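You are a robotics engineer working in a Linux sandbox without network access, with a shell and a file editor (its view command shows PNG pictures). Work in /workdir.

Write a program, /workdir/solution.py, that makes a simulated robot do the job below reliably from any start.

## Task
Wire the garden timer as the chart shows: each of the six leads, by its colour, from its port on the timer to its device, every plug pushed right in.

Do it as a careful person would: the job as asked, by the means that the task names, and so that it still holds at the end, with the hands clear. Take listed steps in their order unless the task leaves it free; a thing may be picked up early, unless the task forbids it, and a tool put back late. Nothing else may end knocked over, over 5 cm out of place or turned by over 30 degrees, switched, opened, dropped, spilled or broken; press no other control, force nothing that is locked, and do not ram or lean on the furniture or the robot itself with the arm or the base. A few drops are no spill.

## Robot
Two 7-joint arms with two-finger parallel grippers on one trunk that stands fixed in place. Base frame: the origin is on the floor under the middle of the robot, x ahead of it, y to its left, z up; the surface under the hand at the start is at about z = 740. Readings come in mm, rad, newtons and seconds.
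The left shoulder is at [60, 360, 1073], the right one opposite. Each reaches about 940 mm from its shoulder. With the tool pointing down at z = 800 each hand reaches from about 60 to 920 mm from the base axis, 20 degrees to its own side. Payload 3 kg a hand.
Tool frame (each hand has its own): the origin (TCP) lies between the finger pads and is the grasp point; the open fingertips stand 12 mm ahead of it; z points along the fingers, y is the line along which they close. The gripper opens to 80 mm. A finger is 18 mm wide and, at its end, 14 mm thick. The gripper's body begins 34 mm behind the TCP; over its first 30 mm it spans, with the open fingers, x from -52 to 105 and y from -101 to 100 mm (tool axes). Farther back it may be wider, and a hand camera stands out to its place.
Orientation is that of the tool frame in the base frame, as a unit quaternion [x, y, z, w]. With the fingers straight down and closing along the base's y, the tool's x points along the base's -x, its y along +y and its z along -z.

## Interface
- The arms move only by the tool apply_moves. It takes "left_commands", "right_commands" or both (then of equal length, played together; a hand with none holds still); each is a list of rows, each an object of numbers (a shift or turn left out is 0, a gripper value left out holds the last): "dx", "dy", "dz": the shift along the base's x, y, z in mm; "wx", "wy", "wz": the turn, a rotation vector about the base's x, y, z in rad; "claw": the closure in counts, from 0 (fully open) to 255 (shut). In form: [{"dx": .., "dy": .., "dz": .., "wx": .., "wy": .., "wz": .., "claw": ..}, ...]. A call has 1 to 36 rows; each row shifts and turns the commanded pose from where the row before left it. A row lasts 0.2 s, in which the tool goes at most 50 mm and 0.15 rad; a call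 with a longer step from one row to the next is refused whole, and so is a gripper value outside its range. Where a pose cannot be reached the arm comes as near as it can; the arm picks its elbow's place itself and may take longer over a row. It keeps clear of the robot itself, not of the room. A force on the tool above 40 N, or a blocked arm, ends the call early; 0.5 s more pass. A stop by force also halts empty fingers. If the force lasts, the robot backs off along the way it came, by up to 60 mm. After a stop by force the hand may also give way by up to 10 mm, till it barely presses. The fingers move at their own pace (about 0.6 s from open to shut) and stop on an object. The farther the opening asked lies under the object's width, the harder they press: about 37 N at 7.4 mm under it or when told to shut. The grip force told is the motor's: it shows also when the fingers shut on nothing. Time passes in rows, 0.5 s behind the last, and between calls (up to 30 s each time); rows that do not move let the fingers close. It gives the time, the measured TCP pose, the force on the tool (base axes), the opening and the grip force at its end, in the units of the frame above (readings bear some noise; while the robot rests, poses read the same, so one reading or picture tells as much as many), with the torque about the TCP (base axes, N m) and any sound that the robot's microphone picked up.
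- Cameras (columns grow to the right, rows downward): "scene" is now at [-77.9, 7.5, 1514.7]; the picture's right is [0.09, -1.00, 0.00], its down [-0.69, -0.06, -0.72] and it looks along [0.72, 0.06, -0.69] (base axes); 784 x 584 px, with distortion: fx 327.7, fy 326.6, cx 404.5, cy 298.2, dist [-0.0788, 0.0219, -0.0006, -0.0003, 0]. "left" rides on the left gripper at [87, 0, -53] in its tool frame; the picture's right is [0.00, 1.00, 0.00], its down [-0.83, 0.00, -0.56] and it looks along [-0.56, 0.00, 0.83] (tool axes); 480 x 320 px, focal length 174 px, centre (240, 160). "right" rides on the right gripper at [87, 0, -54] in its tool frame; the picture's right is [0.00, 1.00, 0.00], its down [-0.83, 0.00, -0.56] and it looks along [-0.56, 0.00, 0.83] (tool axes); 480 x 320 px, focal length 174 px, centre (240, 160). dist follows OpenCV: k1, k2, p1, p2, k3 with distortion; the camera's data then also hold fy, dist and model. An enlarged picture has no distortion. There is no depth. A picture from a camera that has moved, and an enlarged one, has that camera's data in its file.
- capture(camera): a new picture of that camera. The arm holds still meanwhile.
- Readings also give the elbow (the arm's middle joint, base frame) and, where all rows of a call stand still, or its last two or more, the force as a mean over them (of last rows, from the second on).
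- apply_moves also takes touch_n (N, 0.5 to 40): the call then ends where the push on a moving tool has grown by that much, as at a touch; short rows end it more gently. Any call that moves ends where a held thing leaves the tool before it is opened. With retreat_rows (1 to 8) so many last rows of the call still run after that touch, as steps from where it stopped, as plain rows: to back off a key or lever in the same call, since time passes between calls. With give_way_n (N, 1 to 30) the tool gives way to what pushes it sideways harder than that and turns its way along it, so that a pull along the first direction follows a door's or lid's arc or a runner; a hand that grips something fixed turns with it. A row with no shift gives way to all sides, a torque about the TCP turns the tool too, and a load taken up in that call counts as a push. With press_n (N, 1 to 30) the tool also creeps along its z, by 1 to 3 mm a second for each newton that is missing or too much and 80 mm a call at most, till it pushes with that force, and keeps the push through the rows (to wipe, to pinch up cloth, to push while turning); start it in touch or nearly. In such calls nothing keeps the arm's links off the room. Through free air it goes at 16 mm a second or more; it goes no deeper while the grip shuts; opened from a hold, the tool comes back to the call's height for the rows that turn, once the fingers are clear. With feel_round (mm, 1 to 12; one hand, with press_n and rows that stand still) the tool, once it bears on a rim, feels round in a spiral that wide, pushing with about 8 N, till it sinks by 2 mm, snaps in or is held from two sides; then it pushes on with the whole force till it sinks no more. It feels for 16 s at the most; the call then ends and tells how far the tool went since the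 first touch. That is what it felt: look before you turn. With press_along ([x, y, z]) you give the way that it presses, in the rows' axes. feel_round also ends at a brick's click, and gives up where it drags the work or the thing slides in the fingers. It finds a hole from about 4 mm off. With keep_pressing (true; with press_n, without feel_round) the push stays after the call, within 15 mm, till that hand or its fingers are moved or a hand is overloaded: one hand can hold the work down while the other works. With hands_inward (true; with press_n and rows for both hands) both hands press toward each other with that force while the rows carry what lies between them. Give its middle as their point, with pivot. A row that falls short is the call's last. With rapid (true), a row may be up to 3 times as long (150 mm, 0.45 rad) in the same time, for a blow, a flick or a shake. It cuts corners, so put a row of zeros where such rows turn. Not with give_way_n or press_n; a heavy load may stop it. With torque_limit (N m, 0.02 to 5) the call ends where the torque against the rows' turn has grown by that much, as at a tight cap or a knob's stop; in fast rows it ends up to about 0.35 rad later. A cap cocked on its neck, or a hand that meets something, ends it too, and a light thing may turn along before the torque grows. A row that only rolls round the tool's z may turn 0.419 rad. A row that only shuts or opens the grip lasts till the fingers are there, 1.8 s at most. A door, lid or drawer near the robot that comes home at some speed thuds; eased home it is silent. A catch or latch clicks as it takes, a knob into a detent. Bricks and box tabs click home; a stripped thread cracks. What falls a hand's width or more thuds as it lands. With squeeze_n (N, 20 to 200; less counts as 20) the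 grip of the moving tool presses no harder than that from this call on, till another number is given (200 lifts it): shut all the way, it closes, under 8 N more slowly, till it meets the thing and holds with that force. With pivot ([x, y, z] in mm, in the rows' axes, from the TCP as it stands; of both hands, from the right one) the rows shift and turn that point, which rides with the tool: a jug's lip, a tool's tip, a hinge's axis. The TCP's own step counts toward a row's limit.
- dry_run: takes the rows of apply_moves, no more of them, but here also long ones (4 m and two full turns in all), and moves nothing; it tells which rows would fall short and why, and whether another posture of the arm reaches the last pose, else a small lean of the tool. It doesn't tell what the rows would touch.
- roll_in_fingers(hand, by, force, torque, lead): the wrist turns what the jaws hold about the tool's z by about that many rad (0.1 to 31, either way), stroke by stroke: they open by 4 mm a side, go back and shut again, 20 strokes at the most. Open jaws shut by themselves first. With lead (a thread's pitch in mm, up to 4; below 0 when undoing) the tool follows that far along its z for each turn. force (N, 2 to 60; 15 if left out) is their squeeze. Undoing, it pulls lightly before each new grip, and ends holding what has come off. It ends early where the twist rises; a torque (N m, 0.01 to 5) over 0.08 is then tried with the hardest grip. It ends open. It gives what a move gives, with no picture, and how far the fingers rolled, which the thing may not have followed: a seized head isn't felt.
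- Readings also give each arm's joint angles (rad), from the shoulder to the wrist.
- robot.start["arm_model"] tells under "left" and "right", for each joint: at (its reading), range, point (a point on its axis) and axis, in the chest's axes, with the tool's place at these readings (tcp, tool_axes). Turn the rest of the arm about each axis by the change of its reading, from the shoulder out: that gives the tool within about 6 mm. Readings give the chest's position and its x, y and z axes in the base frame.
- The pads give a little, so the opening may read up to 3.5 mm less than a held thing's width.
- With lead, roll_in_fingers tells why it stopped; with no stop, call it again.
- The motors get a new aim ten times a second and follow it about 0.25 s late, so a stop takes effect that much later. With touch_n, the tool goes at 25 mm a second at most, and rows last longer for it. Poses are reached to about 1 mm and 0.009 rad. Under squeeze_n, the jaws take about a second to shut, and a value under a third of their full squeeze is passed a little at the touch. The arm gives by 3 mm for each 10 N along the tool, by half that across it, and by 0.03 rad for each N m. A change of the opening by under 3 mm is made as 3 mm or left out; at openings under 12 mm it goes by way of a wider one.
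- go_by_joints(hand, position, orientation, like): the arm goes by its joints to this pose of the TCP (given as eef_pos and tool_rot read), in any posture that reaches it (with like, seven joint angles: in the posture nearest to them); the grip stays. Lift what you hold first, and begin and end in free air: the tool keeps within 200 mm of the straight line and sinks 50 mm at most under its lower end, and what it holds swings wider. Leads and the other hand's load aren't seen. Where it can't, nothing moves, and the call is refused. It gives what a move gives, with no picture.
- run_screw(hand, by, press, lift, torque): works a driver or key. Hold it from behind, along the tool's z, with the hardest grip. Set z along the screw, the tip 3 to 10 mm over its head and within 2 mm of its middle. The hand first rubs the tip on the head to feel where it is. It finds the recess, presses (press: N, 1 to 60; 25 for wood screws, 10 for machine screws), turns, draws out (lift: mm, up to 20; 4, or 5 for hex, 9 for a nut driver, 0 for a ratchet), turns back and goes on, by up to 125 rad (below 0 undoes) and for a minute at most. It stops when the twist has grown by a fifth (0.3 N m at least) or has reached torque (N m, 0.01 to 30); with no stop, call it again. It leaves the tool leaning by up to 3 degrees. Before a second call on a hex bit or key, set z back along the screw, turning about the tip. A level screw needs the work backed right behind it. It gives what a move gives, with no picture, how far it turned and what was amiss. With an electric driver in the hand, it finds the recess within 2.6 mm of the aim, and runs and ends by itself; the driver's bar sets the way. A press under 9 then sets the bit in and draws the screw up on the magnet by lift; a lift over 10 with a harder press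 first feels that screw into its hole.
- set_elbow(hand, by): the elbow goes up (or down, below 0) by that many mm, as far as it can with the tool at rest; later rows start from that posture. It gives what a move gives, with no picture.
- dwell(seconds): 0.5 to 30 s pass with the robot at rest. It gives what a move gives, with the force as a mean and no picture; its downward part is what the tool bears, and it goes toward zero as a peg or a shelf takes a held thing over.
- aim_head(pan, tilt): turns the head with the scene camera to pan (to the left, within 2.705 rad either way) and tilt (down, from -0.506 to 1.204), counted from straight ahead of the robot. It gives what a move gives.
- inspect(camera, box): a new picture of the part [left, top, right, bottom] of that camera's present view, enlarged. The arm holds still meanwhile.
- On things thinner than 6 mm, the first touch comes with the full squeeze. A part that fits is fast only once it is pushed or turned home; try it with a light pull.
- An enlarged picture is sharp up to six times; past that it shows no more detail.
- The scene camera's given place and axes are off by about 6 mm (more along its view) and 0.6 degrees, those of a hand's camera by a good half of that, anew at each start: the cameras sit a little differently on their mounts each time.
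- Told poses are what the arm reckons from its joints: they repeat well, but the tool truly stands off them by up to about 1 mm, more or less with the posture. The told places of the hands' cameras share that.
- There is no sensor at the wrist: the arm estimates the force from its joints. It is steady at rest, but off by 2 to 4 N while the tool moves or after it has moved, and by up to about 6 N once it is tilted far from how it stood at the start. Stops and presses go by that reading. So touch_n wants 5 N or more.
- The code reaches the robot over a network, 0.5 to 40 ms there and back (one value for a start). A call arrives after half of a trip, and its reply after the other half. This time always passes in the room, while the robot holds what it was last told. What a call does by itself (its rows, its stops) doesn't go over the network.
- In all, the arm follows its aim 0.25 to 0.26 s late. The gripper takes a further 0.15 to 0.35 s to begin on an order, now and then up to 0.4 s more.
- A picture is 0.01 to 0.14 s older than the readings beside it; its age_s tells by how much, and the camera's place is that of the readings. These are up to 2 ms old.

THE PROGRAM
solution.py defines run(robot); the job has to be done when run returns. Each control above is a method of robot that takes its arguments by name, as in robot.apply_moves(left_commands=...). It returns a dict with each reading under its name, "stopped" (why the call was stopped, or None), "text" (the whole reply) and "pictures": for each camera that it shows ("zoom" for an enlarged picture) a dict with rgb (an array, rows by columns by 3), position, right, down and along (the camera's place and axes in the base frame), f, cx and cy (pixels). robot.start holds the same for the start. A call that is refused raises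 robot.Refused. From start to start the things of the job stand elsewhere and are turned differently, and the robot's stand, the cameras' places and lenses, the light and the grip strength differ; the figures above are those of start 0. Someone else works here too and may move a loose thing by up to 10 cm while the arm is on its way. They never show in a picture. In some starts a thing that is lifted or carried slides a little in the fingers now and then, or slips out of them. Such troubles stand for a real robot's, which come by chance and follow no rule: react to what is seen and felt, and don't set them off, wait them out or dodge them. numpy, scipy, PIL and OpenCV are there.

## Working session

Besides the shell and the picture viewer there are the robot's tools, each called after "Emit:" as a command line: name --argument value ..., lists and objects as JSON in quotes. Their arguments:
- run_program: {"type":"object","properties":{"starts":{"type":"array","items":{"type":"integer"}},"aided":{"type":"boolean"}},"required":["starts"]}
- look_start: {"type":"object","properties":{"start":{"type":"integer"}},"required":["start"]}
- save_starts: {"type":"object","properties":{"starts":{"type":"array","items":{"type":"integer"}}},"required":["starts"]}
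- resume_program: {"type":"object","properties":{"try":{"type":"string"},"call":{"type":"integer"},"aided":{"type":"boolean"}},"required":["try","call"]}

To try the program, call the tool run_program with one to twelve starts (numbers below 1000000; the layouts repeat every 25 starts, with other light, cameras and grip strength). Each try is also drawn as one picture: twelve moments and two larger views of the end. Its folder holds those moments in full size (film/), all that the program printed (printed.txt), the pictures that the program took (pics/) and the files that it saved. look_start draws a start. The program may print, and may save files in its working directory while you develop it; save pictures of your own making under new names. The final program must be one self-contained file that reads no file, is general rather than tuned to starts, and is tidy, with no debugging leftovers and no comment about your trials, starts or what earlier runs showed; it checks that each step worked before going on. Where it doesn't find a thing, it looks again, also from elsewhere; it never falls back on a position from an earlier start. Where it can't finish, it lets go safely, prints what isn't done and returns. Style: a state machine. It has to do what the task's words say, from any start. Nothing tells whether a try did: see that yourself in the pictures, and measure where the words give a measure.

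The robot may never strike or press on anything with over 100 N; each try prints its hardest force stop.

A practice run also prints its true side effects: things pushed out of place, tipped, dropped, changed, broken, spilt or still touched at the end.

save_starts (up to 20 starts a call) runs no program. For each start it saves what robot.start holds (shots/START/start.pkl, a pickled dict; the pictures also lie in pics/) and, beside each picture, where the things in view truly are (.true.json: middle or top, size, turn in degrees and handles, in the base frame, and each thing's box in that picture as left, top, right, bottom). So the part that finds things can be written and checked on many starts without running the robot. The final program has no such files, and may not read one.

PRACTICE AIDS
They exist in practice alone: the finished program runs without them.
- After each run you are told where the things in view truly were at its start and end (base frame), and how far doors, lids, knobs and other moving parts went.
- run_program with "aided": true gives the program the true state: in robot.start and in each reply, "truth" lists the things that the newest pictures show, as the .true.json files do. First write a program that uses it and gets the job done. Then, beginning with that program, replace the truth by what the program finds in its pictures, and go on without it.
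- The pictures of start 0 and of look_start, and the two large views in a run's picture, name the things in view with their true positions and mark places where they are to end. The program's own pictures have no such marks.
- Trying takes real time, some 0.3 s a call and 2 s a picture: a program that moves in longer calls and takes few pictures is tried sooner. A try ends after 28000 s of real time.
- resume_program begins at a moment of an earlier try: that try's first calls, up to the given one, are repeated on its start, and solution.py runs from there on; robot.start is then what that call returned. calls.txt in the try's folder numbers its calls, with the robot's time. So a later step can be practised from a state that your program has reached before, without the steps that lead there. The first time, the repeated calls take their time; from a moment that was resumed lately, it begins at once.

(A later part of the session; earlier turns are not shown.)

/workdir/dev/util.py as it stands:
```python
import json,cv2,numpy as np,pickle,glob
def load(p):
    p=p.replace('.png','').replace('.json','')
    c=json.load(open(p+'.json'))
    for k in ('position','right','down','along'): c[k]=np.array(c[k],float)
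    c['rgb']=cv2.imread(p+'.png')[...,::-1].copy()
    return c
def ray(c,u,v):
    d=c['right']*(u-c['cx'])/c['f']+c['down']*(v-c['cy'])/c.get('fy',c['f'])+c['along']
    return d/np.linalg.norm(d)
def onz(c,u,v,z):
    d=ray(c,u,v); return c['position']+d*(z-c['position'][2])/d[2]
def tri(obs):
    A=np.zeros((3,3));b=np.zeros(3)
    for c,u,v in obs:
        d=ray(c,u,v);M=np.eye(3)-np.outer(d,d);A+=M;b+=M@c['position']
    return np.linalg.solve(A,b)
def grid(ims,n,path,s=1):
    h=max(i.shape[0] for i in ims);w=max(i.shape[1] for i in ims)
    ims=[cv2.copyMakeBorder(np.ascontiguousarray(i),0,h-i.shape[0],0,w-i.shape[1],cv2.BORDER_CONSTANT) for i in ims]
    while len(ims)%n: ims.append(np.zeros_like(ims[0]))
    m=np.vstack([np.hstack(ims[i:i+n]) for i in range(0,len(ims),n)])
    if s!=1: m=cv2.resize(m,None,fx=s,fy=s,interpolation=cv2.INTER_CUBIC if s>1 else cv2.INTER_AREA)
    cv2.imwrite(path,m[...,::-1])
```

Emit:
run_program --starts '[125,126,127,128,129,130,131,132,133,134,135,136]'

```text
start 125: the program ran to its end; ended at 1962 s after 997 calls; force stops 0; side effects: none; picture: runs/040_start125/film.png
truly, at the start (base frame, mm): green lead middle [658.0, -194.0, 742.0]; green plug middle [641.0, -27.0, 746.0], turned 174.0 degrees; green plug middle [677.0, -91.0, 746.0], turned -162.0 degrees; yellow lead middle [657.0, 251.0, 742.0]; yellow plug middle [638.0, 84.0, 746.0], turned 172.0 degrees; yellow plug middle [673.0, 148.0, 746.0], turned 175.0 degrees; red lead middle [720.0, 340.0, 742.0]; red plug middle [706.0, 173.0, 746.0], turned 177.0 degrees; red plug middle [739.0, 238.0, 746.0], turned 5.0 degrees; blue lead middle [593.0, -222.0, 742.0]; blue plug middle [569.0, -56.0, 746.0], turned 47.0 degrees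; blue plug middle [606.0, -119.0, 746.0], turned 129.0 degrees; white lead middle [558.0, 270.0, 742.0]; white plug middle [596.0, 107.0, 746.0], turned -167.0 degrees; white plug middle [607.0, 179.0, 746.0], turned -165.0 degrees; black lead middle [697.0, -103.0, 746.0]
truly, at the end (base frame, mm): green lead middle [652.0, 296.0, 761.0]; green plug middle [762.0, 190.0, 787.0], turned 89.0 degrees; green plug middle [762.0, 347.0, 787.0], turned 91.0 degrees; yellow lead middle [663.0, 275.0, 773.0]; yellow plug middle [762.0, 425.0, 787.0], turned 91.0 degrees; yellow plug middle [762.0, 154.0, 787.0], turned -91.0 degrees; red lead middle [662.0, -31.0, 771.0]; red plug middle [762.0, 117.0, 787.0], turned 92.0 degrees; red plug middle [762.0, -147.0, 787.0], turned -88.0 degrees; blue lead middle [668.0, 213.0, 757.0]; blue plug middle [762.0, 82.0, 787.0], turned 88.0 degrees; blue plug middle [761.0, 269.0, 787.0], turned 89.0 degrees; white lead middle [665.0, -100.0, 770.0]; white plug middle [761.0, 45.0, 787.0], turned 94.0 degrees; white plug middle [761.0, -225.0, 787.0], turned -94.0 degrees; black lead middle [660.0, -89.0, 775.0]
All twelve plugs are right in.
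rounds 25 troubles 0 t 1961.6

start 126: the program ran to its end; ended at 2395 s after 1230 calls; force stops 0; side effects: none; picture: runs/040_start126/film.png
truly, at the start (base frame, mm): green lead middle [622.0, -255.0, 745.0]; green plug middle [606.0, -91.0, 746.0], turned 21.0 degrees; green plug middle [646.0, -153.0, 746.0], turned -175.0 degrees; yellow lead middle [623.0, 128.0, 745.0]; yellow plug middle [570.0, -33.0, 746.0], turned 166.0 degrees; yellow plug middle [616.0, 27.0, 746.0], turned 170.0 degrees; red lead middle [659.0, 115.0, 744.0]; red plug middle [720.0, -40.0, 746.0], turned -156.0 degrees; red plug middle [721.0, 29.0, 746.0], turned -159.0 degrees; blue lead middle [588.0, -344.0, 744.0]; blue plug middle [582.0, -178.0, 746.0], turned -9.0 degrees; blue plug middle [618.0, -241.0, 746.0], turned -3.0 degrees; white lead middle [660.0, 109.0, 744.0]; white plug middle [643.0, -58.0, 746.0], turned 6.0 degrees; white plug middle [676.0, 8.0, 746.0], turned -6.0 degrees; black lead middle [637.0, -341.0, 742.0]
truly, at the end (base frame, mm): green lead middle [660.0, 78.0, 758.0]; green plug middle [762.0, -10.0, 787.0], turned 25.0 degrees; green plug middle [762.0, 147.0, 787.0], turned -90.0 degrees; yellow lead middle [711.0, 70.0, 770.0]; yellow plug middle [762.0, -46.0, 787.0], turned 91.0 degrees; yellow plug middle [762.0, 225.0, 787.0], turned 90.0 degrees; red lead middle [665.0, -222.0, 766.0]; red plug middle [761.0, -83.0, 787.0], turned -90.0 degrees; red plug middle [761.0, -347.0, 787.0], turned 103.0 degrees; blue lead middle [674.0, -17.0, 763.0]; blue plug middle [761.0, 69.0, 787.0], turned 89.0 degrees; blue plug middle [761.0, -118.0, 787.0], turned -96.0 degrees; white lead middle [661.0,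 -314.0, 776.0]; white plug middle [761.0, -425.0, 786.0], turned -83.0 degrees; white plug middle [761.0, -154.0, 787.0], turned 84.0 degrees; black lead middle [654.0, -180.0, 764.0]
approach: the yellow plug isn't seen where it was
approach: the yellow plug isn't seen where it was
lay_out: the fingers stand 0.0 mm apart on the yellow lead
survey: the yellow lead isn't seen where it was let go
take: the fingers met something beside the yellow lead
take: the fingers met something beside the red lead
take: the fingers met something beside the red lead
approach: the fingers have no room at the red lead
take: the fingers stand 0.0 mm apart on the white lead
All twelve plugs are right in.
rounds 35 troubles 9 t 2395.2

start 127: the program ran to its end; ended at 1894 s after 947 calls; force stops 3, the hardest at 42 N; side effects: none; picture: runs/040_start127/film.png
truly, at the start (base frame, mm): green lead middle [615.0, -331.0, 743.0]; green plug middle [641.0, -163.0, 746.0], turned -8.0 degrees; green plug middle [655.0, -239.0, 746.0], turned -8.0 degrees; yellow lead middle [593.0, 140.0, 742.0]; yellow plug middle [586.0, -28.0, 746.0], turned 175.0 degrees; yellow plug middle [616.0, 38.0, 746.0], turned 178.0 degrees; red lead middle [707.0, 185.0, 742.0]; red plug middle [724.0, 17.0, 746.0], turned -170.0 degrees; red plug middle [743.0, 89.0, 746.0], turned 18.0 degrees; blue lead middle [571.0, -354.0, 743.0]; blue plug middle [555.0, -189.0, 746.0], turned 3.0 degrees; blue plug middle [574.0, -250.0, 746.0], turned 13.0 degrees; white lead middle [646.0, 196.0, 742.0]; white plug middle [665.0, 29.0, 746.0], turned 63.0 degrees; white plug middle [685.0, 99.0, 746.0], turned -176.0 degrees; black lead middle [732.0, -311.0, 742.0]
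truly, at the end (base frame, mm): green lead middle [654.0, 35.0, 762.0]; green plug middle [762.0, 147.0, 787.0], turned 87.0 degrees; green plug middle [761.0, -10.0, 787.0], turned -93.0 degrees; yellow lead middle [671.0, 75.0, 767.0]; yellow plug middle [762.0, 225.0, 787.0], turned 93.0 degrees; yellow plug middle [761.0, -46.0, 787.0], turned -93.0 degrees; red lead middle [666.0, -226.0, 769.0]; red plug middle [761.0, -83.0, 787.0], turned 92.0 degrees; red plug middle [762.0, -347.0, 787.0], turned -76.0 degrees; blue lead middle [659.0, -1.0, 758.0]; blue plug middle [762.0, -118.0, 787.0], turned 88.0 degrees; blue plug middle [761.0, 69.0, 787.0], turned 20.0 degrees; white lead middle [667.0, -301.0, 774.0]; white plug middle [762.0, -154.0, 787.0], turned 91.0 degrees; white plug middle [761.0, -425.0, 786.0], turned 107.0 degrees; black lead middle [660.0, -175.0, 764.0]
take: the fingers stand 0.0 mm apart on the blue lead
All twelve plugs are right in.
rounds 23 troubles 1 t 1894.1

start 128: the program ran to its end; ended at 1952 s after 958 calls; force stops 0; side effects: none; picture: runs/040_start128/film.png
truly, at the start (base frame, mm): green lead middle [709.0, -293.0, 742.0]; green plug middle [680.0, -128.0, 746.0], turned 175.0 degrees; green plug middle [719.0, -189.0, 746.0], turned -178.0 degrees; yellow lead middle [539.0, 286.0, 740.0]; yellow plug middle [593.0, 127.0, 746.0], turned -155.0 degrees; yellow plug middle [596.0, 200.0, 746.0], turned -155.0 degrees; red lead middle [667.0, 252.0, 744.0]; red plug middle [708.0, 97.0, 746.0], turned -171.0 degrees; red plug middle [728.0, 167.0, 746.0], turned 13.0 degrees; blue lead middle [556.0, -245.0, 742.0]; blue plug middle [608.0, -86.0, 746.0], turned -23.0 degrees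; blue plug middle [613.0, -159.0, 746.0], turned -21.0 degrees; white lead middle [684.0, 270.0, 742.0]; white plug middle [651.0, 106.0, 746.0], turned 171.0 degrees; white plug middle [691.0, 167.0, 746.0], turned 145.0 degrees; black lead middle [682.0, -145.0, 743.0]
truly, at the end (base frame, mm): green lead middle [654.0, 203.0, 765.0]; green plug middle [761.0, 90.0, 787.0], turned 89.0 degrees; green plug middle [762.0, 247.0, 787.0], turned 90.0 degrees; yellow lead middle [650.0, 176.0, 761.0]; yellow plug middle [762.0, 325.0, 787.0], turned -87.0 degrees; yellow plug middle [762.0, 54.0, 787.0], turned 37.0 degrees; red lead middle [673.0, -125.0, 764.0]; red plug middle [761.0, 17.0, 787.0], turned -98.0 degrees; red plug middle [762.0, -247.0, 787.0], turned 91.0 degrees; blue lead middle [646.0, 85.0, 767.0]; blue plug middle [762.0, -18.0, 786.0], turned -91.0 degrees; blue plug middle [762.0, 169.0, 787.0], turned -88.0 degrees; white lead middle [658.0, -193.0, 766.0]; white plug middle [761.0, -55.0, 787.0], turned -90.0 degrees; white plug middle [762.0, -325.0, 787.0], turned -90.0 degrees; black lead middle [647.0, -107.0, 758.0]
All twelve plugs are right in.
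rounds 23 troubles 0 t 1952.5

start 129: the program ran to its end; ended at 2073 s after 1038 calls; force stops 0; side effects: none; picture: runs/040_start129/film.png
truly, at the start (base frame, mm): green lead middle [679.0, -238.0, 747.0]; green plug middle [631.0, -73.0, 746.0], turned -163.0 degrees; green plug middle [666.0, -147.0, 746.0], turned -175.0 degrees; yellow lead middle [602.0, 232.0, 742.0]; yellow plug middle [590.0, 64.0, 746.0], turned 174.0 degrees; yellow plug middle [622.0, 129.0, 746.0], turned 176.0 degrees; red lead middle [711.0, 159.0, 742.0]; red plug middle [687.0, -7.0, 746.0], turned 173.0 degrees; red plug middle [724.0, 56.0, 746.0], turned 1.0 degrees; blue lead middle [569.0, -258.0, 742.0]; blue plug middle [551.0, -91.0, 746.0], turned 10.0 degrees; blue plug middle [585.0, -155.0, 746.0], turned 152.0 degrees; white lead middle [644.0, 232.0, 742.0]; white plug middle [645.0, 64.0, 746.0], turned -168.0 degrees; white plug middle [657.0, 136.0, 746.0], turned -165.0 degrees; black lead middle [705.0, -255.0, 742.0]
truly, at the end (base frame, mm): green lead middle [656.0, 147.0, 762.0]; green plug middle [762.0, 40.0, 787.0], turned -93.0 degrees; green plug middle [762.0, 197.0, 787.0], turned -88.0 degrees; yellow lead middle [669.0, 131.0, 763.0]; yellow plug middle [762.0, 275.0, 787.0], turned 92.0 degrees; yellow plug middle [762.0, 4.0, 787.0], turned -92.0 degrees; red lead middle [679.0, -159.0, 763.0]; red plug middle [762.0, -297.0, 787.0], turned -90.0 degrees; red plug middle [762.0, -33.0, 787.0], turned -82.0 degrees; blue lead middle [659.0, 52.0, 758.0]; blue plug middle [761.0, -68.0, 787.0], turned 89.0 degrees; blue plug middle [762.0, 119.0, 787.0], turned 90.0 degrees; white lead middle [661.0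, -247.0, 768.0]; white plug middle [762.0, -104.0, 787.0], turned 93.0 degrees; white plug middle [762.0, -375.0, 787.0], turned -88.0 degrees; black lead middle [652.0, -136.0, 761.0]
press_home: the fingers stand 0.0 mm apart behind POWER
All twelve plugs are right in.
rounds 26 troubles 1 t 2073.1

start 130: the program ran to its end; ended at 1994 s after 1056 calls; force stops 0; side effects: none; picture: runs/040_start130/film.png
truly, at the start (base frame, mm): green lead middle [662.0, -256.0, 742.0]; green plug middle [652.0, -90.0, 746.0], turned 162.0 degrees; green plug middle [681.0, -152.0, 746.0], turned -2.0 degrees; yellow lead middle [581.0, 206.0, 742.0]; yellow plug middle [568.0, 38.0, 746.0], turned 172.0 degrees; yellow plug middle [601.0, 103.0, 746.0], turned 175.0 degrees; red lead middle [661.0, 183.0, 747.0]; red plug middle [728.0, 34.0, 746.0], turned -151.0 degrees; red plug middle [724.0, 107.0, 746.0], turned 32.0 degrees; blue lead middle [605.0, -330.0, 742.0]; blue plug middle [569.0, -163.0, 746.0], turned 17.0 degrees; blue plug middle [606.0, -233.0, 746.0], turned 16.0 degrees; white lead middle [682.0, 292.0, 742.0]; white plug middle [647.0, 128.0, 746.0], turned 173.0 degrees; white plug middle [688.0, 189.0, 746.0], turned 172.0 degrees; black lead middle [700.0, -168.0, 742.0]
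truly, at the end (base frame, mm): green lead middle [653.0, 197.0, 759.0]; green plug middle [762.0, 90.0, 787.0], turned 89.0 degrees; green plug middle [762.0, 246.0, 787.0], turned 89.0 degrees; yellow lead middle [675.0, 172.0, 761.0]; yellow plug middle [762.0, 325.0, 787.0], turned 91.0 degrees; yellow plug middle [762.0, 54.0, 787.0], turned 90.0 degrees; red lead middle [662.0, -124.0, 771.0]; red plug middle [761.0, 17.0, 787.0], turned 100.0 degrees; red plug middle [762.0, -247.0, 787.0], turned -92.0 degrees; blue lead middle [663.0, 105.0, 758.0]; blue plug middle [762.0, -18.0, 787.0], turned 88.0 degrees; blue plug middle [762.0, 168.0, 787.0], turned -86.0 degrees; white lead middle [672.0, -203.0, 772.0]; white plug middle [761.0, -55.0, 787.0], turned 91.0 degrees; white plug middle [762.0, -325.0, 787.0], turned 90.0 degrees; black lead middle [659.0, -93.0, 759.0]
calibrate: a camera sees too few sockets
calibrate: a camera sees too few sockets
calibrate: a camera sees too few sockets
All twelve plugs are right in.
rounds 23 troubles 3 t 1993.8

start 131: the program ran to its end; ended at 1959 s after 987 calls; force stops 1, the hardest at 40 N; side effects: none; picture: runs/040_start131/film.png
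truly, at the start (base frame, mm): green lead middle [665.0, -236.0, 744.0]; green plug middle [621.0, -73.0, 746.0], turned 12.0 degrees; green plug middle [665.0, -134.0, 746.0], turned 8.0 degrees; yellow lead middle [539.0, 201.0, 742.0]; yellow plug middle [567.0, 35.0, 746.0], turned -166.0 degrees; yellow plug middle [582.0, 106.0, 746.0], turned -166.0 degrees; red lead middle [718.0, 215.0, 742.0]; red plug middle [718.0, 47.0, 746.0], turned -178.0 degrees; red plug middle [745.0, 115.0, 746.0], turned 10.0 degrees; blue lead middle [580.0, -313.0, 742.0]; blue plug middle [578.0, -145.0, 746.0], turned 5.0 degrees; blue plug middle [606.0, -212.0, 746.0], turned 146.0 degrees; white lead middle [632.0, 183.0, 742.0]; white plug middle [658.0, 17.0, 746.0], turned -169.0 degrees; white plug middle [674.0, 88.0, 746.0], turned -170.0 degrees; black lead middle [695.0, -314.0, 742.0]
truly, at the end (base frame, mm): green lead middle [648.0, 133.0, 760.0]; green plug middle [762.0, 40.0, 787.0], turned 82.0 degrees; green plug middle [762.0, 197.0, 787.0], turned 87.0 degrees; yellow lead middle [670.0, 130.0, 760.0]; yellow plug middle [762.0, 275.0, 787.0], turned -91.0 degrees; yellow plug middle [762.0, 4.0, 787.0], turned -94.0 degrees; red lead middle [662.0, -177.0, 770.0]; red plug middle [761.0, -32.0, 787.0], turned 92.0 degrees; red plug middle [762.0, -297.0, 787.0], turned 145.0 degrees; blue lead middle [661.0, 55.0, 757.0]; blue plug middle [762.0, -68.0, 787.0], turned 89.0 degrees; blue plug middle [761.0, 119.0, 787.0], turned 88.0 degrees; white lead middle [662.0, -248.0, 787.0]; white plug middle [762.0, -104.0, 787.0], turned 94.0 degrees; white plug middle [762.0, -375.0, 787.0], turned 98.0 degrees; black lead middle [654.0, -131.0,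 761.0]
All twelve plugs are right in.
rounds 23 troubles 0 t 1959.3

start 132: the program ran to its end; ended at 1945 s after 976 calls; force stops 0; side effects: none; picture: runs/040_start132/film.png
truly, at the start (base frame, mm): green lead middle [652.0, -214.0, 742.0]; green plug middle [620.0, -49.0, 746.0], turned 177.0 degrees; green plug middle [660.0, -110.0, 746.0], turned -177.0 degrees; yellow lead middle [603.0, 282.0, 742.0]; yellow plug middle [575.0, 116.0, 746.0], turned 166.0 degrees; yellow plug middle [613.0, 178.0, 746.0], turned 176.0 degrees; red lead middle [697.0, 243.0, 743.0]; red plug middle [724.0, 87.0, 746.0], turned 26.0 degrees; red plug middle [742.0, 139.0, 746.0], turned -178.0 degrees; blue lead middle [572.0, -232.0, 742.0]; blue plug middle [574.0, -64.0, 746.0], turned 4.0 degrees; blue plug middle [600.0, -132.0, 746.0], turned 145.0 degrees; white lead middle [656.0, 192.0, 743.0]; white plug middle [653.0, 17.0, 746.0], turned -180.0 degrees; white plug middle [683.0, 101.0, 746.0], turned -179.0 degrees; black lead middle [710.0, -252.0, 742.0]
truly, at the end (base frame, mm): green lead middle [656.0, 202.0, 765.0]; green plug middle [762.0, 90.0, 787.0], turned 89.0 degrees; green plug middle [762.0, 246.0, 787.0], turned 92.0 degrees; yellow lead middle [668.0, 178.0, 760.0]; yellow plug middle [762.0, 325.0, 786.0], turned 84.0 degrees; yellow plug middle [762.0, 53.0, 787.0], turned 89.0 degrees; red lead middle [666.0, -132.0, 767.0]; red plug middle [761.0, 17.0, 787.0], turned 92.0 degrees; red plug middle [762.0, -248.0, 787.0], turned 92.0 degrees; blue lead middle [656.0, 95.0, 766.0]; blue plug middle [762.0, -18.0, 787.0], turned 88.0 degrees; blue plug middle [762.0, 169.0, 787.0], turned -89.0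 degrees; white lead middle [660.0, -193.0, 767.0]; white plug middle [761.0, -55.0, 787.0], turned 92.0 degrees; white plug middle [761.0, -325.0, 786.0], turned -97.0 degrees; black lead middle [656.0, -78.0, 764.0]
All twelve plugs are right in.
rounds 24 troubles 0 t 1945.5

start 133: the program ran to its end; ended at 1902 s after 967 calls; force stops 0; side effects: none; picture: runs/040_start133/film.png
truly, at the start (base frame, mm): green lead middle [647.0, -284.0, 742.0]; green plug middle [644.0, -116.0, 746.0], turned 167.0 degrees; green plug middle [673.0, -183.0, 746.0], turned 173.0 degrees; yellow lead middle [521.0, 153.0, 732.0]; yellow plug middle [576.0, -4.0, 746.0], turned -154.0 degrees; yellow plug middle [577.0, 69.0, 746.0], turned -154.0 degrees; red lead middle [707.0, 233.0, 742.0]; red plug middle [707.0, 66.0, 746.0], turned -177.0 degrees; red plug middle [734.0, 133.0, 746.0], turned 10.0 degrees; blue lead middle [548.0, -356.0, 742.0]; blue plug middle [573.0, -190.0, 746.0], turned -13.0 degrees; blue plug middle [590.0, -261.0, 746.0], turned -13.0 degrees; white lead middle [652.0, 166.0, 742.0]; white plug middle [624.0, 0.0, 746.0], turned 165.0 degrees; white plug middle [662.0, 62.0, 746.0], turned 176.0 degrees; black lead middle [710.0, -173.0, 742.0]
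truly, at the end (base frame, mm): green lead middle [652.0, 143.0, 760.0]; green plug middle [761.0, 40.0, 787.0], turned 89.0 degrees; green plug middle [762.0, 197.0, 787.0], turned 90.0 degrees; yellow lead middle [675.0, 124.0, 759.0]; yellow plug middle [762.0, 275.0, 787.0], turned 66.0 degrees; yellow plug middle [762.0, 4.0, 787.0], turned 94.0 degrees; red lead middle [665.0, -177.0, 770.0]; red plug middle [762.0, -33.0, 787.0], turned 91.0 degrees; red plug middle [761.0, -297.0, 787.0], turned 91.0 degrees; blue lead middle [671.0, 62.0, 766.0]; blue plug middle [761.0, -68.0, 786.0], turned -89.0 degrees; blue plug middle [762.0, 119.0, 787.0], turned 91.0 degrees; white lead middle [658.0, -246.0, 768.0]; white plug middle [762.0, -104.0, 787.0], turned 91.0 degrees; white plug middle [761.0, -375.0, 786.0], turned -93.0 degrees; black lead middle [656.0, -132.0, 763.0]
All twelve plugs are right in.
rounds 22 troubles 0 t 1901.8

start 134: the program ran to its end; ended at 1928 s after 954 calls; force stops 0; side effects: none; picture: runs/040_start134/film.png
truly, at the start (base frame, mm): green lead middle [619.0, -195.0, 742.0]; green plug middle [646.0, -29.0, 746.0], turned 156.0 degrees; green plug middle [663.0, -100.0, 746.0], turned 163.0 degrees; yellow lead middle [598.0, 314.0, 744.0]; yellow plug middle [595.0, 146.0, 746.0], turned -175.0 degrees; yellow plug middle [618.0, 212.0, 746.0], turned -174.0 degrees; red lead middle [716.0, 222.0, 742.0]; red plug middle [718.0, 55.0, 746.0], turned -178.0 degrees; red plug middle [745.0, 123.0, 746.0], turned 10.0 degrees; blue lead middle [539.0, -247.0, 742.0]; blue plug middle [562.0, -81.0, 746.0], turned -13.0 degrees; blue plug middle [580.0, -152.0, 746.0], turned -13.0 degrees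; white lead middle [634.0, 311.0, 742.0]; white plug middle [662.0, 147.0, 746.0], turned 9.0 degrees; white plug middle [675.0, 215.0, 746.0], turned -172.0 degrees; black lead middle [680.0, -213.0, 742.0]
truly, at the end (base frame, mm): green lead middle [653.0, 196.0, 759.0]; green plug middle [761.0, 90.0, 787.0], turned 89.0 degrees; green plug middle [761.0, 247.0, 786.0], turned -81.0 degrees; yellow lead middle [679.0, 181.0, 758.0]; yellow plug middle [761.0, 325.0, 786.0], turned 88.0 degrees; yellow plug middle [762.0, 54.0, 787.0], turned 90.0 degrees; red lead middle [671.0, -131.0, 765.0]; red plug middle [762.0, 18.0, 787.0], turned 91.0 degrees; red plug middle [762.0, -247.0, 787.0], turned 89.0 degrees; blue lead middle [647.0, 85.0, 767.0]; blue plug middle [762.0, -18.0, 787.0], turned -91.0 degrees; blue plug middle [762.0, 169.0, 787.0], turned -89.0 degrees; white lead middle [655.0, -193.0, 765.0]; white plug middle [761.0, -54.0, 787.0], turned -90.0 degrees; white plug middle [761.0, -325.0, 786.0], turned -93.0 degrees; black lead middle [651.0, -86.0, 758.0]
All twelve plugs are right in.
rounds 23 troubles 0 t 1927.7

start 135: the program ran to its end; ended at 2316 s after 1170 calls; force stops 2, the hardest at 40 N; side effects: none; picture: runs/040_start135/film.png
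truly, at the start (base frame, mm): green lead middle [641.0, -215.0, 742.0]; green plug middle [641.0, -42.0, 746.0], turned 173.0 degrees; green plug middle [656.0, -121.0, 746.0], turned 177.0 degrees; yellow lead middle [574.0, 302.0, 742.0]; yellow plug middle [550.0, 136.0, 746.0], turned 177.0 degrees; yellow plug middle [586.0, 199.0, 746.0], turned -180.0 degrees; red lead middle [684.0, 240.0, 742.0]; red plug middle [713.0, 74.0, 746.0], turned -167.0 degrees; red plug middle [728.0, 146.0, 746.0], turned 23.0 degrees; blue lead middle [594.0, -138.0, 742.0]; blue plug middle [573.0, 28.0, 746.0], turned 44.0 degrees; blue plug middle [608.0, -36.0, 746.0], turned 128.0 degrees; white lead middle [630.0, 208.0, 742.0]; white plug middle [648.0, 41.0, 746.0], turned 148.0 degrees; white plug middle [668.0, 112.0, 746.0], turned -173.0 degrees; black lead middle [737.0, -175.0, 748.0]
truly, at the end (base frame, mm): green lead middle [656.0, 247.0, 759.0]; green plug middle [762.0, 140.0, 787.0], turned 89.0 degrees; green plug middle [762.0, 297.0, 787.0], turned -89.0 degrees; yellow lead middle [675.0, 220.0, 765.0]; yellow plug middle [762.0, 375.0, 787.0], turned 91.0 degrees; yellow plug middle [762.0, 104.0, 787.0], turned 97.0 degrees; red lead middle [673.0, -81.0, 763.0]; red plug middle [762.0, 68.0, 787.0], turned 91.0 degrees; red plug middle [762.0, -197.0, 787.0], turned -92.0 degrees; blue lead middle [661.0, 156.0, 759.0]; blue plug middle [761.0, 32.0, 787.0], turned 89.0 degrees; blue plug middle [762.0, 219.0, 787.0], turned 90.0 degrees; white lead middle [668.0, -154.0, 769.0]; white plug middle [761.0, -4.0, 787.0], turned 92.0 degrees; white plug middle [762.0, -274.0, 787.0], turned 89.0 degrees; black lead middle [659.0, -129.0, 764.0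]
survey: the yellow lead isn't seen where it was let go
take: the fingers stand 0.0 mm apart on the yellow lead
take: the fingers stand 0.0 mm apart on the yellow lead
All twelve plugs are right in.
rounds 30 troubles 3 t 2316.2

start 136: the program ran to its end; ended at 2108 s after 1091 calls; force stops 0; side effects: none; picture: runs/040_start136/film.png
truly, at the start (base frame, mm): green lead middle [646.0, -384.0, 743.0]; green plug middle [636.0, -214.0, 746.0], turned 2.0 degrees; green plug middle [667.0, -286.0, 746.0], turned -5.0 degrees; yellow lead middle [524.0, 131.0, 733.0]; yellow plug middle [555.0, -33.0, 746.0], turned -165.0 degrees; yellow plug middle [570.0, 41.0, 746.0], turned -162.0 degrees; red lead middle [680.0, 25.0, 742.0]; red plug middle [625.0, -133.0, 746.0], turned 161.0 degrees; red plug middle [673.0, -78.0, 746.0], turned -12.0 degrees; blue lead middle [619.0, -400.0, 743.0]; blue plug middle [565.0, -237.0, 746.0], turned 19.0 degrees; blue plug middle [612.0, -302.0, 746.0], turned -163.0 degrees; white lead middle [578.0, 108.0, 742.0]; white plug middle [620.0, -54.0, 746.0], turned 29.0 degrees; white plug middle [630.0, 18.0, 746.0], turned -165.0 degrees; black lead middle [713.0, -330.0, 742.0]
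truly, at the end (base frame, mm): green lead middle [665.0, 21.0, 770.0]; green plug middle [762.0, 146.0, 787.0], turned 91.0 degrees; green plug middle [762.0, -10.0, 787.0], turned -88.0 degrees; yellow lead middle [669.0, 100.0, 767.0]; yellow plug middle [761.0, -46.0, 787.0], turned -90.0 degrees; yellow plug middle [762.0, 225.0, 787.0], turned -94.0 degrees; red lead middle [671.0, -232.0, 768.0]; red plug middle [761.0, -83.0, 787.0], turned 91.0 degrees; red plug middle [762.0, -347.0, 787.0], turned 90.0 degrees; blue lead middle [666.0, -33.0, 760.0]; blue plug middle [762.0, 69.0, 787.0], turned -90.0 degrees; blue plug middle [762.0, -118.0, 787.0], turned -93.0 degrees; white lead middle [657.0, -290.0, 767.0]; white plug middle [762.0, -154.0, 787.0], turned 91.0 degrees; white plug middle [762.0, -425.0, 787.0], turned -90.0 degrees; black lead middle [648.0, -194.0, 761.0]
approach: the yellow plug isn't seen where it was
take: the fingers met something beside the yellow lead
approach: the yellow plug isn't seen where it was
take: the fingers stand 0.0 mm apart on the green lead
All twelve plugs are right in.
rounds 28 troubles 4 t 2107.8
```

```bash
cd /workdir/dev; head -12 ../runs/040_start130/log.txt | cut -c1-200; ls ../runs/040_start130/pics | head -40; cat show.py; ./brief.sh 040_start126 | cut -c1-260
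```

```text
#0 t2 5s find_board  
#4 t14 20s calibrate [783.4, -1.7, 740.0] 1.60 top None !!! a camera sees too few sockets
#29 t15 2s recover  
#31 t18 6s find_board  
#35 t29 25s calibrate [784.4, -1.9, 740.0] 1.60 top None !!! a camera sees too few sockets
#60 t31 2s recover  
#62 t33 5s find_board  
#66 t49 23s calibrate [785.9, -2.2, 740.0] 1.59 top None !!! a camera sees too few sockets
#91 t51 2s recover  
#93 t54 6s find_board  
#97 t87 42s calibrate [777.1, -1.0, 739.6] 0.18 top TableTop(front=-251.0, half_width=598.0) 
#130 t88 10s survey R1 in 0  | gre(-95,-152,6 h86 0.95) gre(-124,-89,6 h87 0.82) yel(-175,104,6 h-90 0.99) yel(-208,39,6 h-90 0.93) red(-52,107,6 h-60 0.91) red(-48,34,6 h-60 0.90) blu(-208,-162,6 h10
000_left.json
000_left.png
000_right.json
000_right.png
000_scene.json
000_scene.png
002_zoom.json
002_zoom.png
003_zoom.json
003_zoom.png
004_zoom.json
004_zoom.png
006_zoom.json
006_zoom.png
007_zoom.json
007_zoom.png
008_zoom.json
008_zoom.png
009_zoom.json
009_zoom.png
012_zoom.json
012_zoom.png
013_zoom.json
013_zoom.png
014_zoom.json
014_zoom.png
015_zoom.json
015_zoom.png
017_zoom.json
017_zoom.png
018_zoom.json
018_zoom.png
019_zoom.json
019_zoom.png
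020_zoom.json
020_zoom.png
023_zoom.json
023_zoom.png
024_zoom.json
024_zoom.png
import sys,glob
from util import *
d=sys.argv[1]; n=int(sys.argv[2]); s=float(sys.argv[3])
fs=[f for p in sys.argv[4:] for f in sorted(glob.glob(f'/workdir/runs/{d}/{p}'))]
ims=[]
for f in fs:
    im=cv2.imread(f)[...,::-1].copy(); cv2.putText(im,f.split('/')[-1][:-4],(3,14),0,0.5,(255,0,255),1); ims.append(im)
grid(ims,n,'/workdir/dev/v/a.png',s)
== 040_start126

#36 R1 in 0  yellow->None left 4.3/4.3 BEND [-131,334,12,-184,0,0] ~3.7B lay_out
#63 R2 in 0  green->None right 4.3/4.3 BEND [-145,-256,12,185,0,0] ~4.8B lay_out
#91 R3 in 0  yellow->ZONE 2 left 2.6/0.7 direct [-191,559,14,6,16,0] !approach:the yellow plug isn't seen where it was
#109 R4 in 0  yellow->ZONE 2 left 8.1/0.7 direct [-192,559,14,7,16,0] !approach:the yellow plug isn't seen where it was
#127 R5 in 0  yellow->ZONE 2 left 8.1/2.1 CABLE [-227,553,12,18,0,0] ~2.1C lay_out
#152 R6 in 0  yellow->ZONE 2 left 11.4/5.4 CABLE [-194,519,12,45,0,0] ~2.6C lay_out !lay_out:the fingers stand 0.0 mm apart on the yellow lead
#176 R7 in 0  yellow->None left 15.6/4.1 BEND [-221,497,12,31,0,0] ~2.2B lay_out
#204 !!! the yellow  !survey:the yellow lead isn't seen where it was let go slip_free
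#221 R9 in 0  yellow->HEDGE left 1.9/0.7 direct [-201,498,14,-46,16,0] ~0.7d P(-0.8,23)0.95/-1.8 H(3.3,30)
#263 R10 in 1 yel325:-1.9 yellow->ZONE 2 left 4.5/4.5 direct-SHALLOW [-100,517,17,-12,8,0] ~3.0d !take:the fingers met something beside the yellow lead
#285 R11 in 1  yellow->ZONE 2 left 6.3/0.8 direct [-103,525,14,30,16,0] ~0.7d P(-1.1,23)0.95/0.6 H(5.0,31)
#333 R12 in 2 yel54:-1.0 red->ZONE 3 left 14.7/3.1 direct [-102,427,14,-67,16,0] ~2.4d !take:the fingers met something beside the red lead
#356 R13 in 2  red->None left 14.6/9.6 BEND [-130,551,12,-67,0,0] ~10.8B !take:the fingers met something beside the red lead
#379 R14 in 2  red->None left 14.9/8.4 BEND [-128,546,12,-67,0,0] !approach:the fingers have no room at the red lead
#399 R15 in 2  white->None left 11.2/6.2 BEND [-129,589,12,-108,0,0] ~8.3B !take:the fingers stand 0.0 mm apart on the white lead
#423 R16 in 2  green->ZONE 1 right 6.2/4.3 direct-SHALLOW [-80,-475,16,7,0,0] ~0.8d P(-1.7,22)0.99/-1.1 H(3.7,31)
#469 R17 in 3 gre90:-1.2 green->LAWN right 5.8/5.8 RELAY [-148,-342,14,-88,16,0] ~4.9R lay_down
#503 R18 in 3  green->LAWN left 0.8/0.8 direct [-162,1,14,0,13,0] ~0.8d P(-1.4,23)0.93/-2.9 H(0.0,31)
#554 R19 in 4 gre247:-2.7 blue->None right 3.9/3.9 BEND [-208,-271,12,88,0,0] ~3.3B lay_out
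#585 R20 in 4  blue->ZONE 4 right 4.9/2.1 direct-SHALLOW [-114,-523,16,-10,0,0] ~0.8d P(-0.1,21)0.99/-0.2 H(4.9,32)
#635 R21 in 5 blu-18:-0.4 blue->BEANS right 4.4/4.4 RELAY [-61,-409,14,109,22,0] ~4.4R lay_down
#666 R22 in 5  blue->BEANS right 0.9/0.9 direct [-126,-334,14,-80,16,0] ~0.9d P(-1.4,25)0.99/-2.2 H(4.8,32)
#716 R23 in 6 blu169:-1.6 black->None right 1.8/1.8 BEND [-184,-344,12,-29,0,0] ~1.9B lay_out
#747 R24 in 6 gre90:-2.2 black->24 V right 2.3/0.8 direct [-83,-459,14,-28,16,0] ~0.8d P(-1.2,26)0.10/1.3 H(4.3,32)
#793 R25 in 7 bla-169:-1.5 black->POWER right 0.8/0.8 direct [-119,-507,14,-63,16,0] ~0.8d P(-1.4,24)0.28/-2.1 H(4.1,34)
#844 R26 in 8 bla-90:-1.8 red->None left 13.1/5.1 BEND [-199,589,31,-6,0,0] ~4.6B lay_out
#876 R27 in 8  red->ZONE 3 left 3.8/1.0 direct [-72,530,14,9,16,0] ~0.8d P(-1.9,26)0.97/0.2 H(5.5,32)
#927 R28 in 9 red18:-0.8 red->ROSES left 3.8/3.8 RELAY [-77,424,12,66,0,0] ~3.5R lay_down
#960 R29 in 9  red->ROSES right 1.6/1.6 direct [-156,306,14,40,16,0] ~0.9d P(-1.7,23)1.00/-2.7 H(4.1,33)
#1011 R30 in 10 red-247:-1.3 white->RAIN left 5.3/4.1 RELAY-SHALLOW [-108,468,18,-78,15,0] ~3.2R lay_down
#1045 R31 in 10  white->None left 6.0/4.5 BEND [-251,308,12,-22,0,0] ~4.8B lay_out
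#1079 R32 in 10  white->RAIN left 8.8/2.8 CABLE [-197,479,12,18,0,0] ~2.7C lay_out
#1110 R33 in 10  white->RAIN right 2.5/0.9 direct [-161,295,14,19,16,0] ~0.9d P(-1.5,23)0.94/-2.1 H(4.4,35)
#1159 R34 in 11 whi-54:-0.7 white->SENSOR right 1.2/1.2 direct [-136,324,14,64,22,0] ~1.1d P(-1.1,25)0.59/-3.3 H(3.7,33)
#1214 R35 in 12 whi-325:-1.4 
```

```bash
cd /workdir/dev; python show.py 040_start130 4 0.7 'pics/00[2-9]_zoom.png' 'pics/01[2-9]_zoom.png'; cat util.py | head -30
```

```text
import json,cv2,numpy as np,pickle,glob
def load(p):
    p=p.replace('.png','').replace('.json','')
    c=json.load(open(p+'.json'))
    for k in ('position','right','down','along'): c[k]=np.array(c[k],float)
    c['rgb']=cv2.imread(p+'.png')[...,::-1].copy()
    return c
def ray(c,u,v):
    d=c['right']*(u-c['cx'])/c['f']+c['down']*(v-c['cy'])/c.get('fy',c['f'])+c['along']
    return d/np.linalg.norm(d)
def onz(c,u,v,z):
    d=ray(c,u,v); return c['position']+d*(z-c['position'][2])/d[2]
def tri(obs):
    A=np.zeros((3,3));b=np.zeros(3)
    for c,u,v in obs:
        d=ray(c,u,v);M=np.eye(3)-np.outer(d,d);A+=M;b+=M@c['position']
    return np.linalg.solve(A,b)
def grid(ims,n,path,s=1):
    h=max(i.shape[0] for i in ims);w=max(i.shape[1] for i in ims)
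    ims=[cv2.copyMakeBorder(np.ascontiguousarray(i),0,h-i.shape[0],0,w-i.shape[1],cv2.BORDER_CONSTANT) for i in ims]
    while len(ims)%n: ims.append(np.zeros_like(ims[0]))
    m=np.vstack([np.hstack(ims[i:i+n]) for i in range(0,len(ims),n)])
    if s!=1: m=cv2.resize(m,None,fx=s,fy=s,interpolation=cv2.INTER_CUBIC if s>1 else cv2.INTER_AREA)
    cv2.imwrite(path,m[...,::-1])
```

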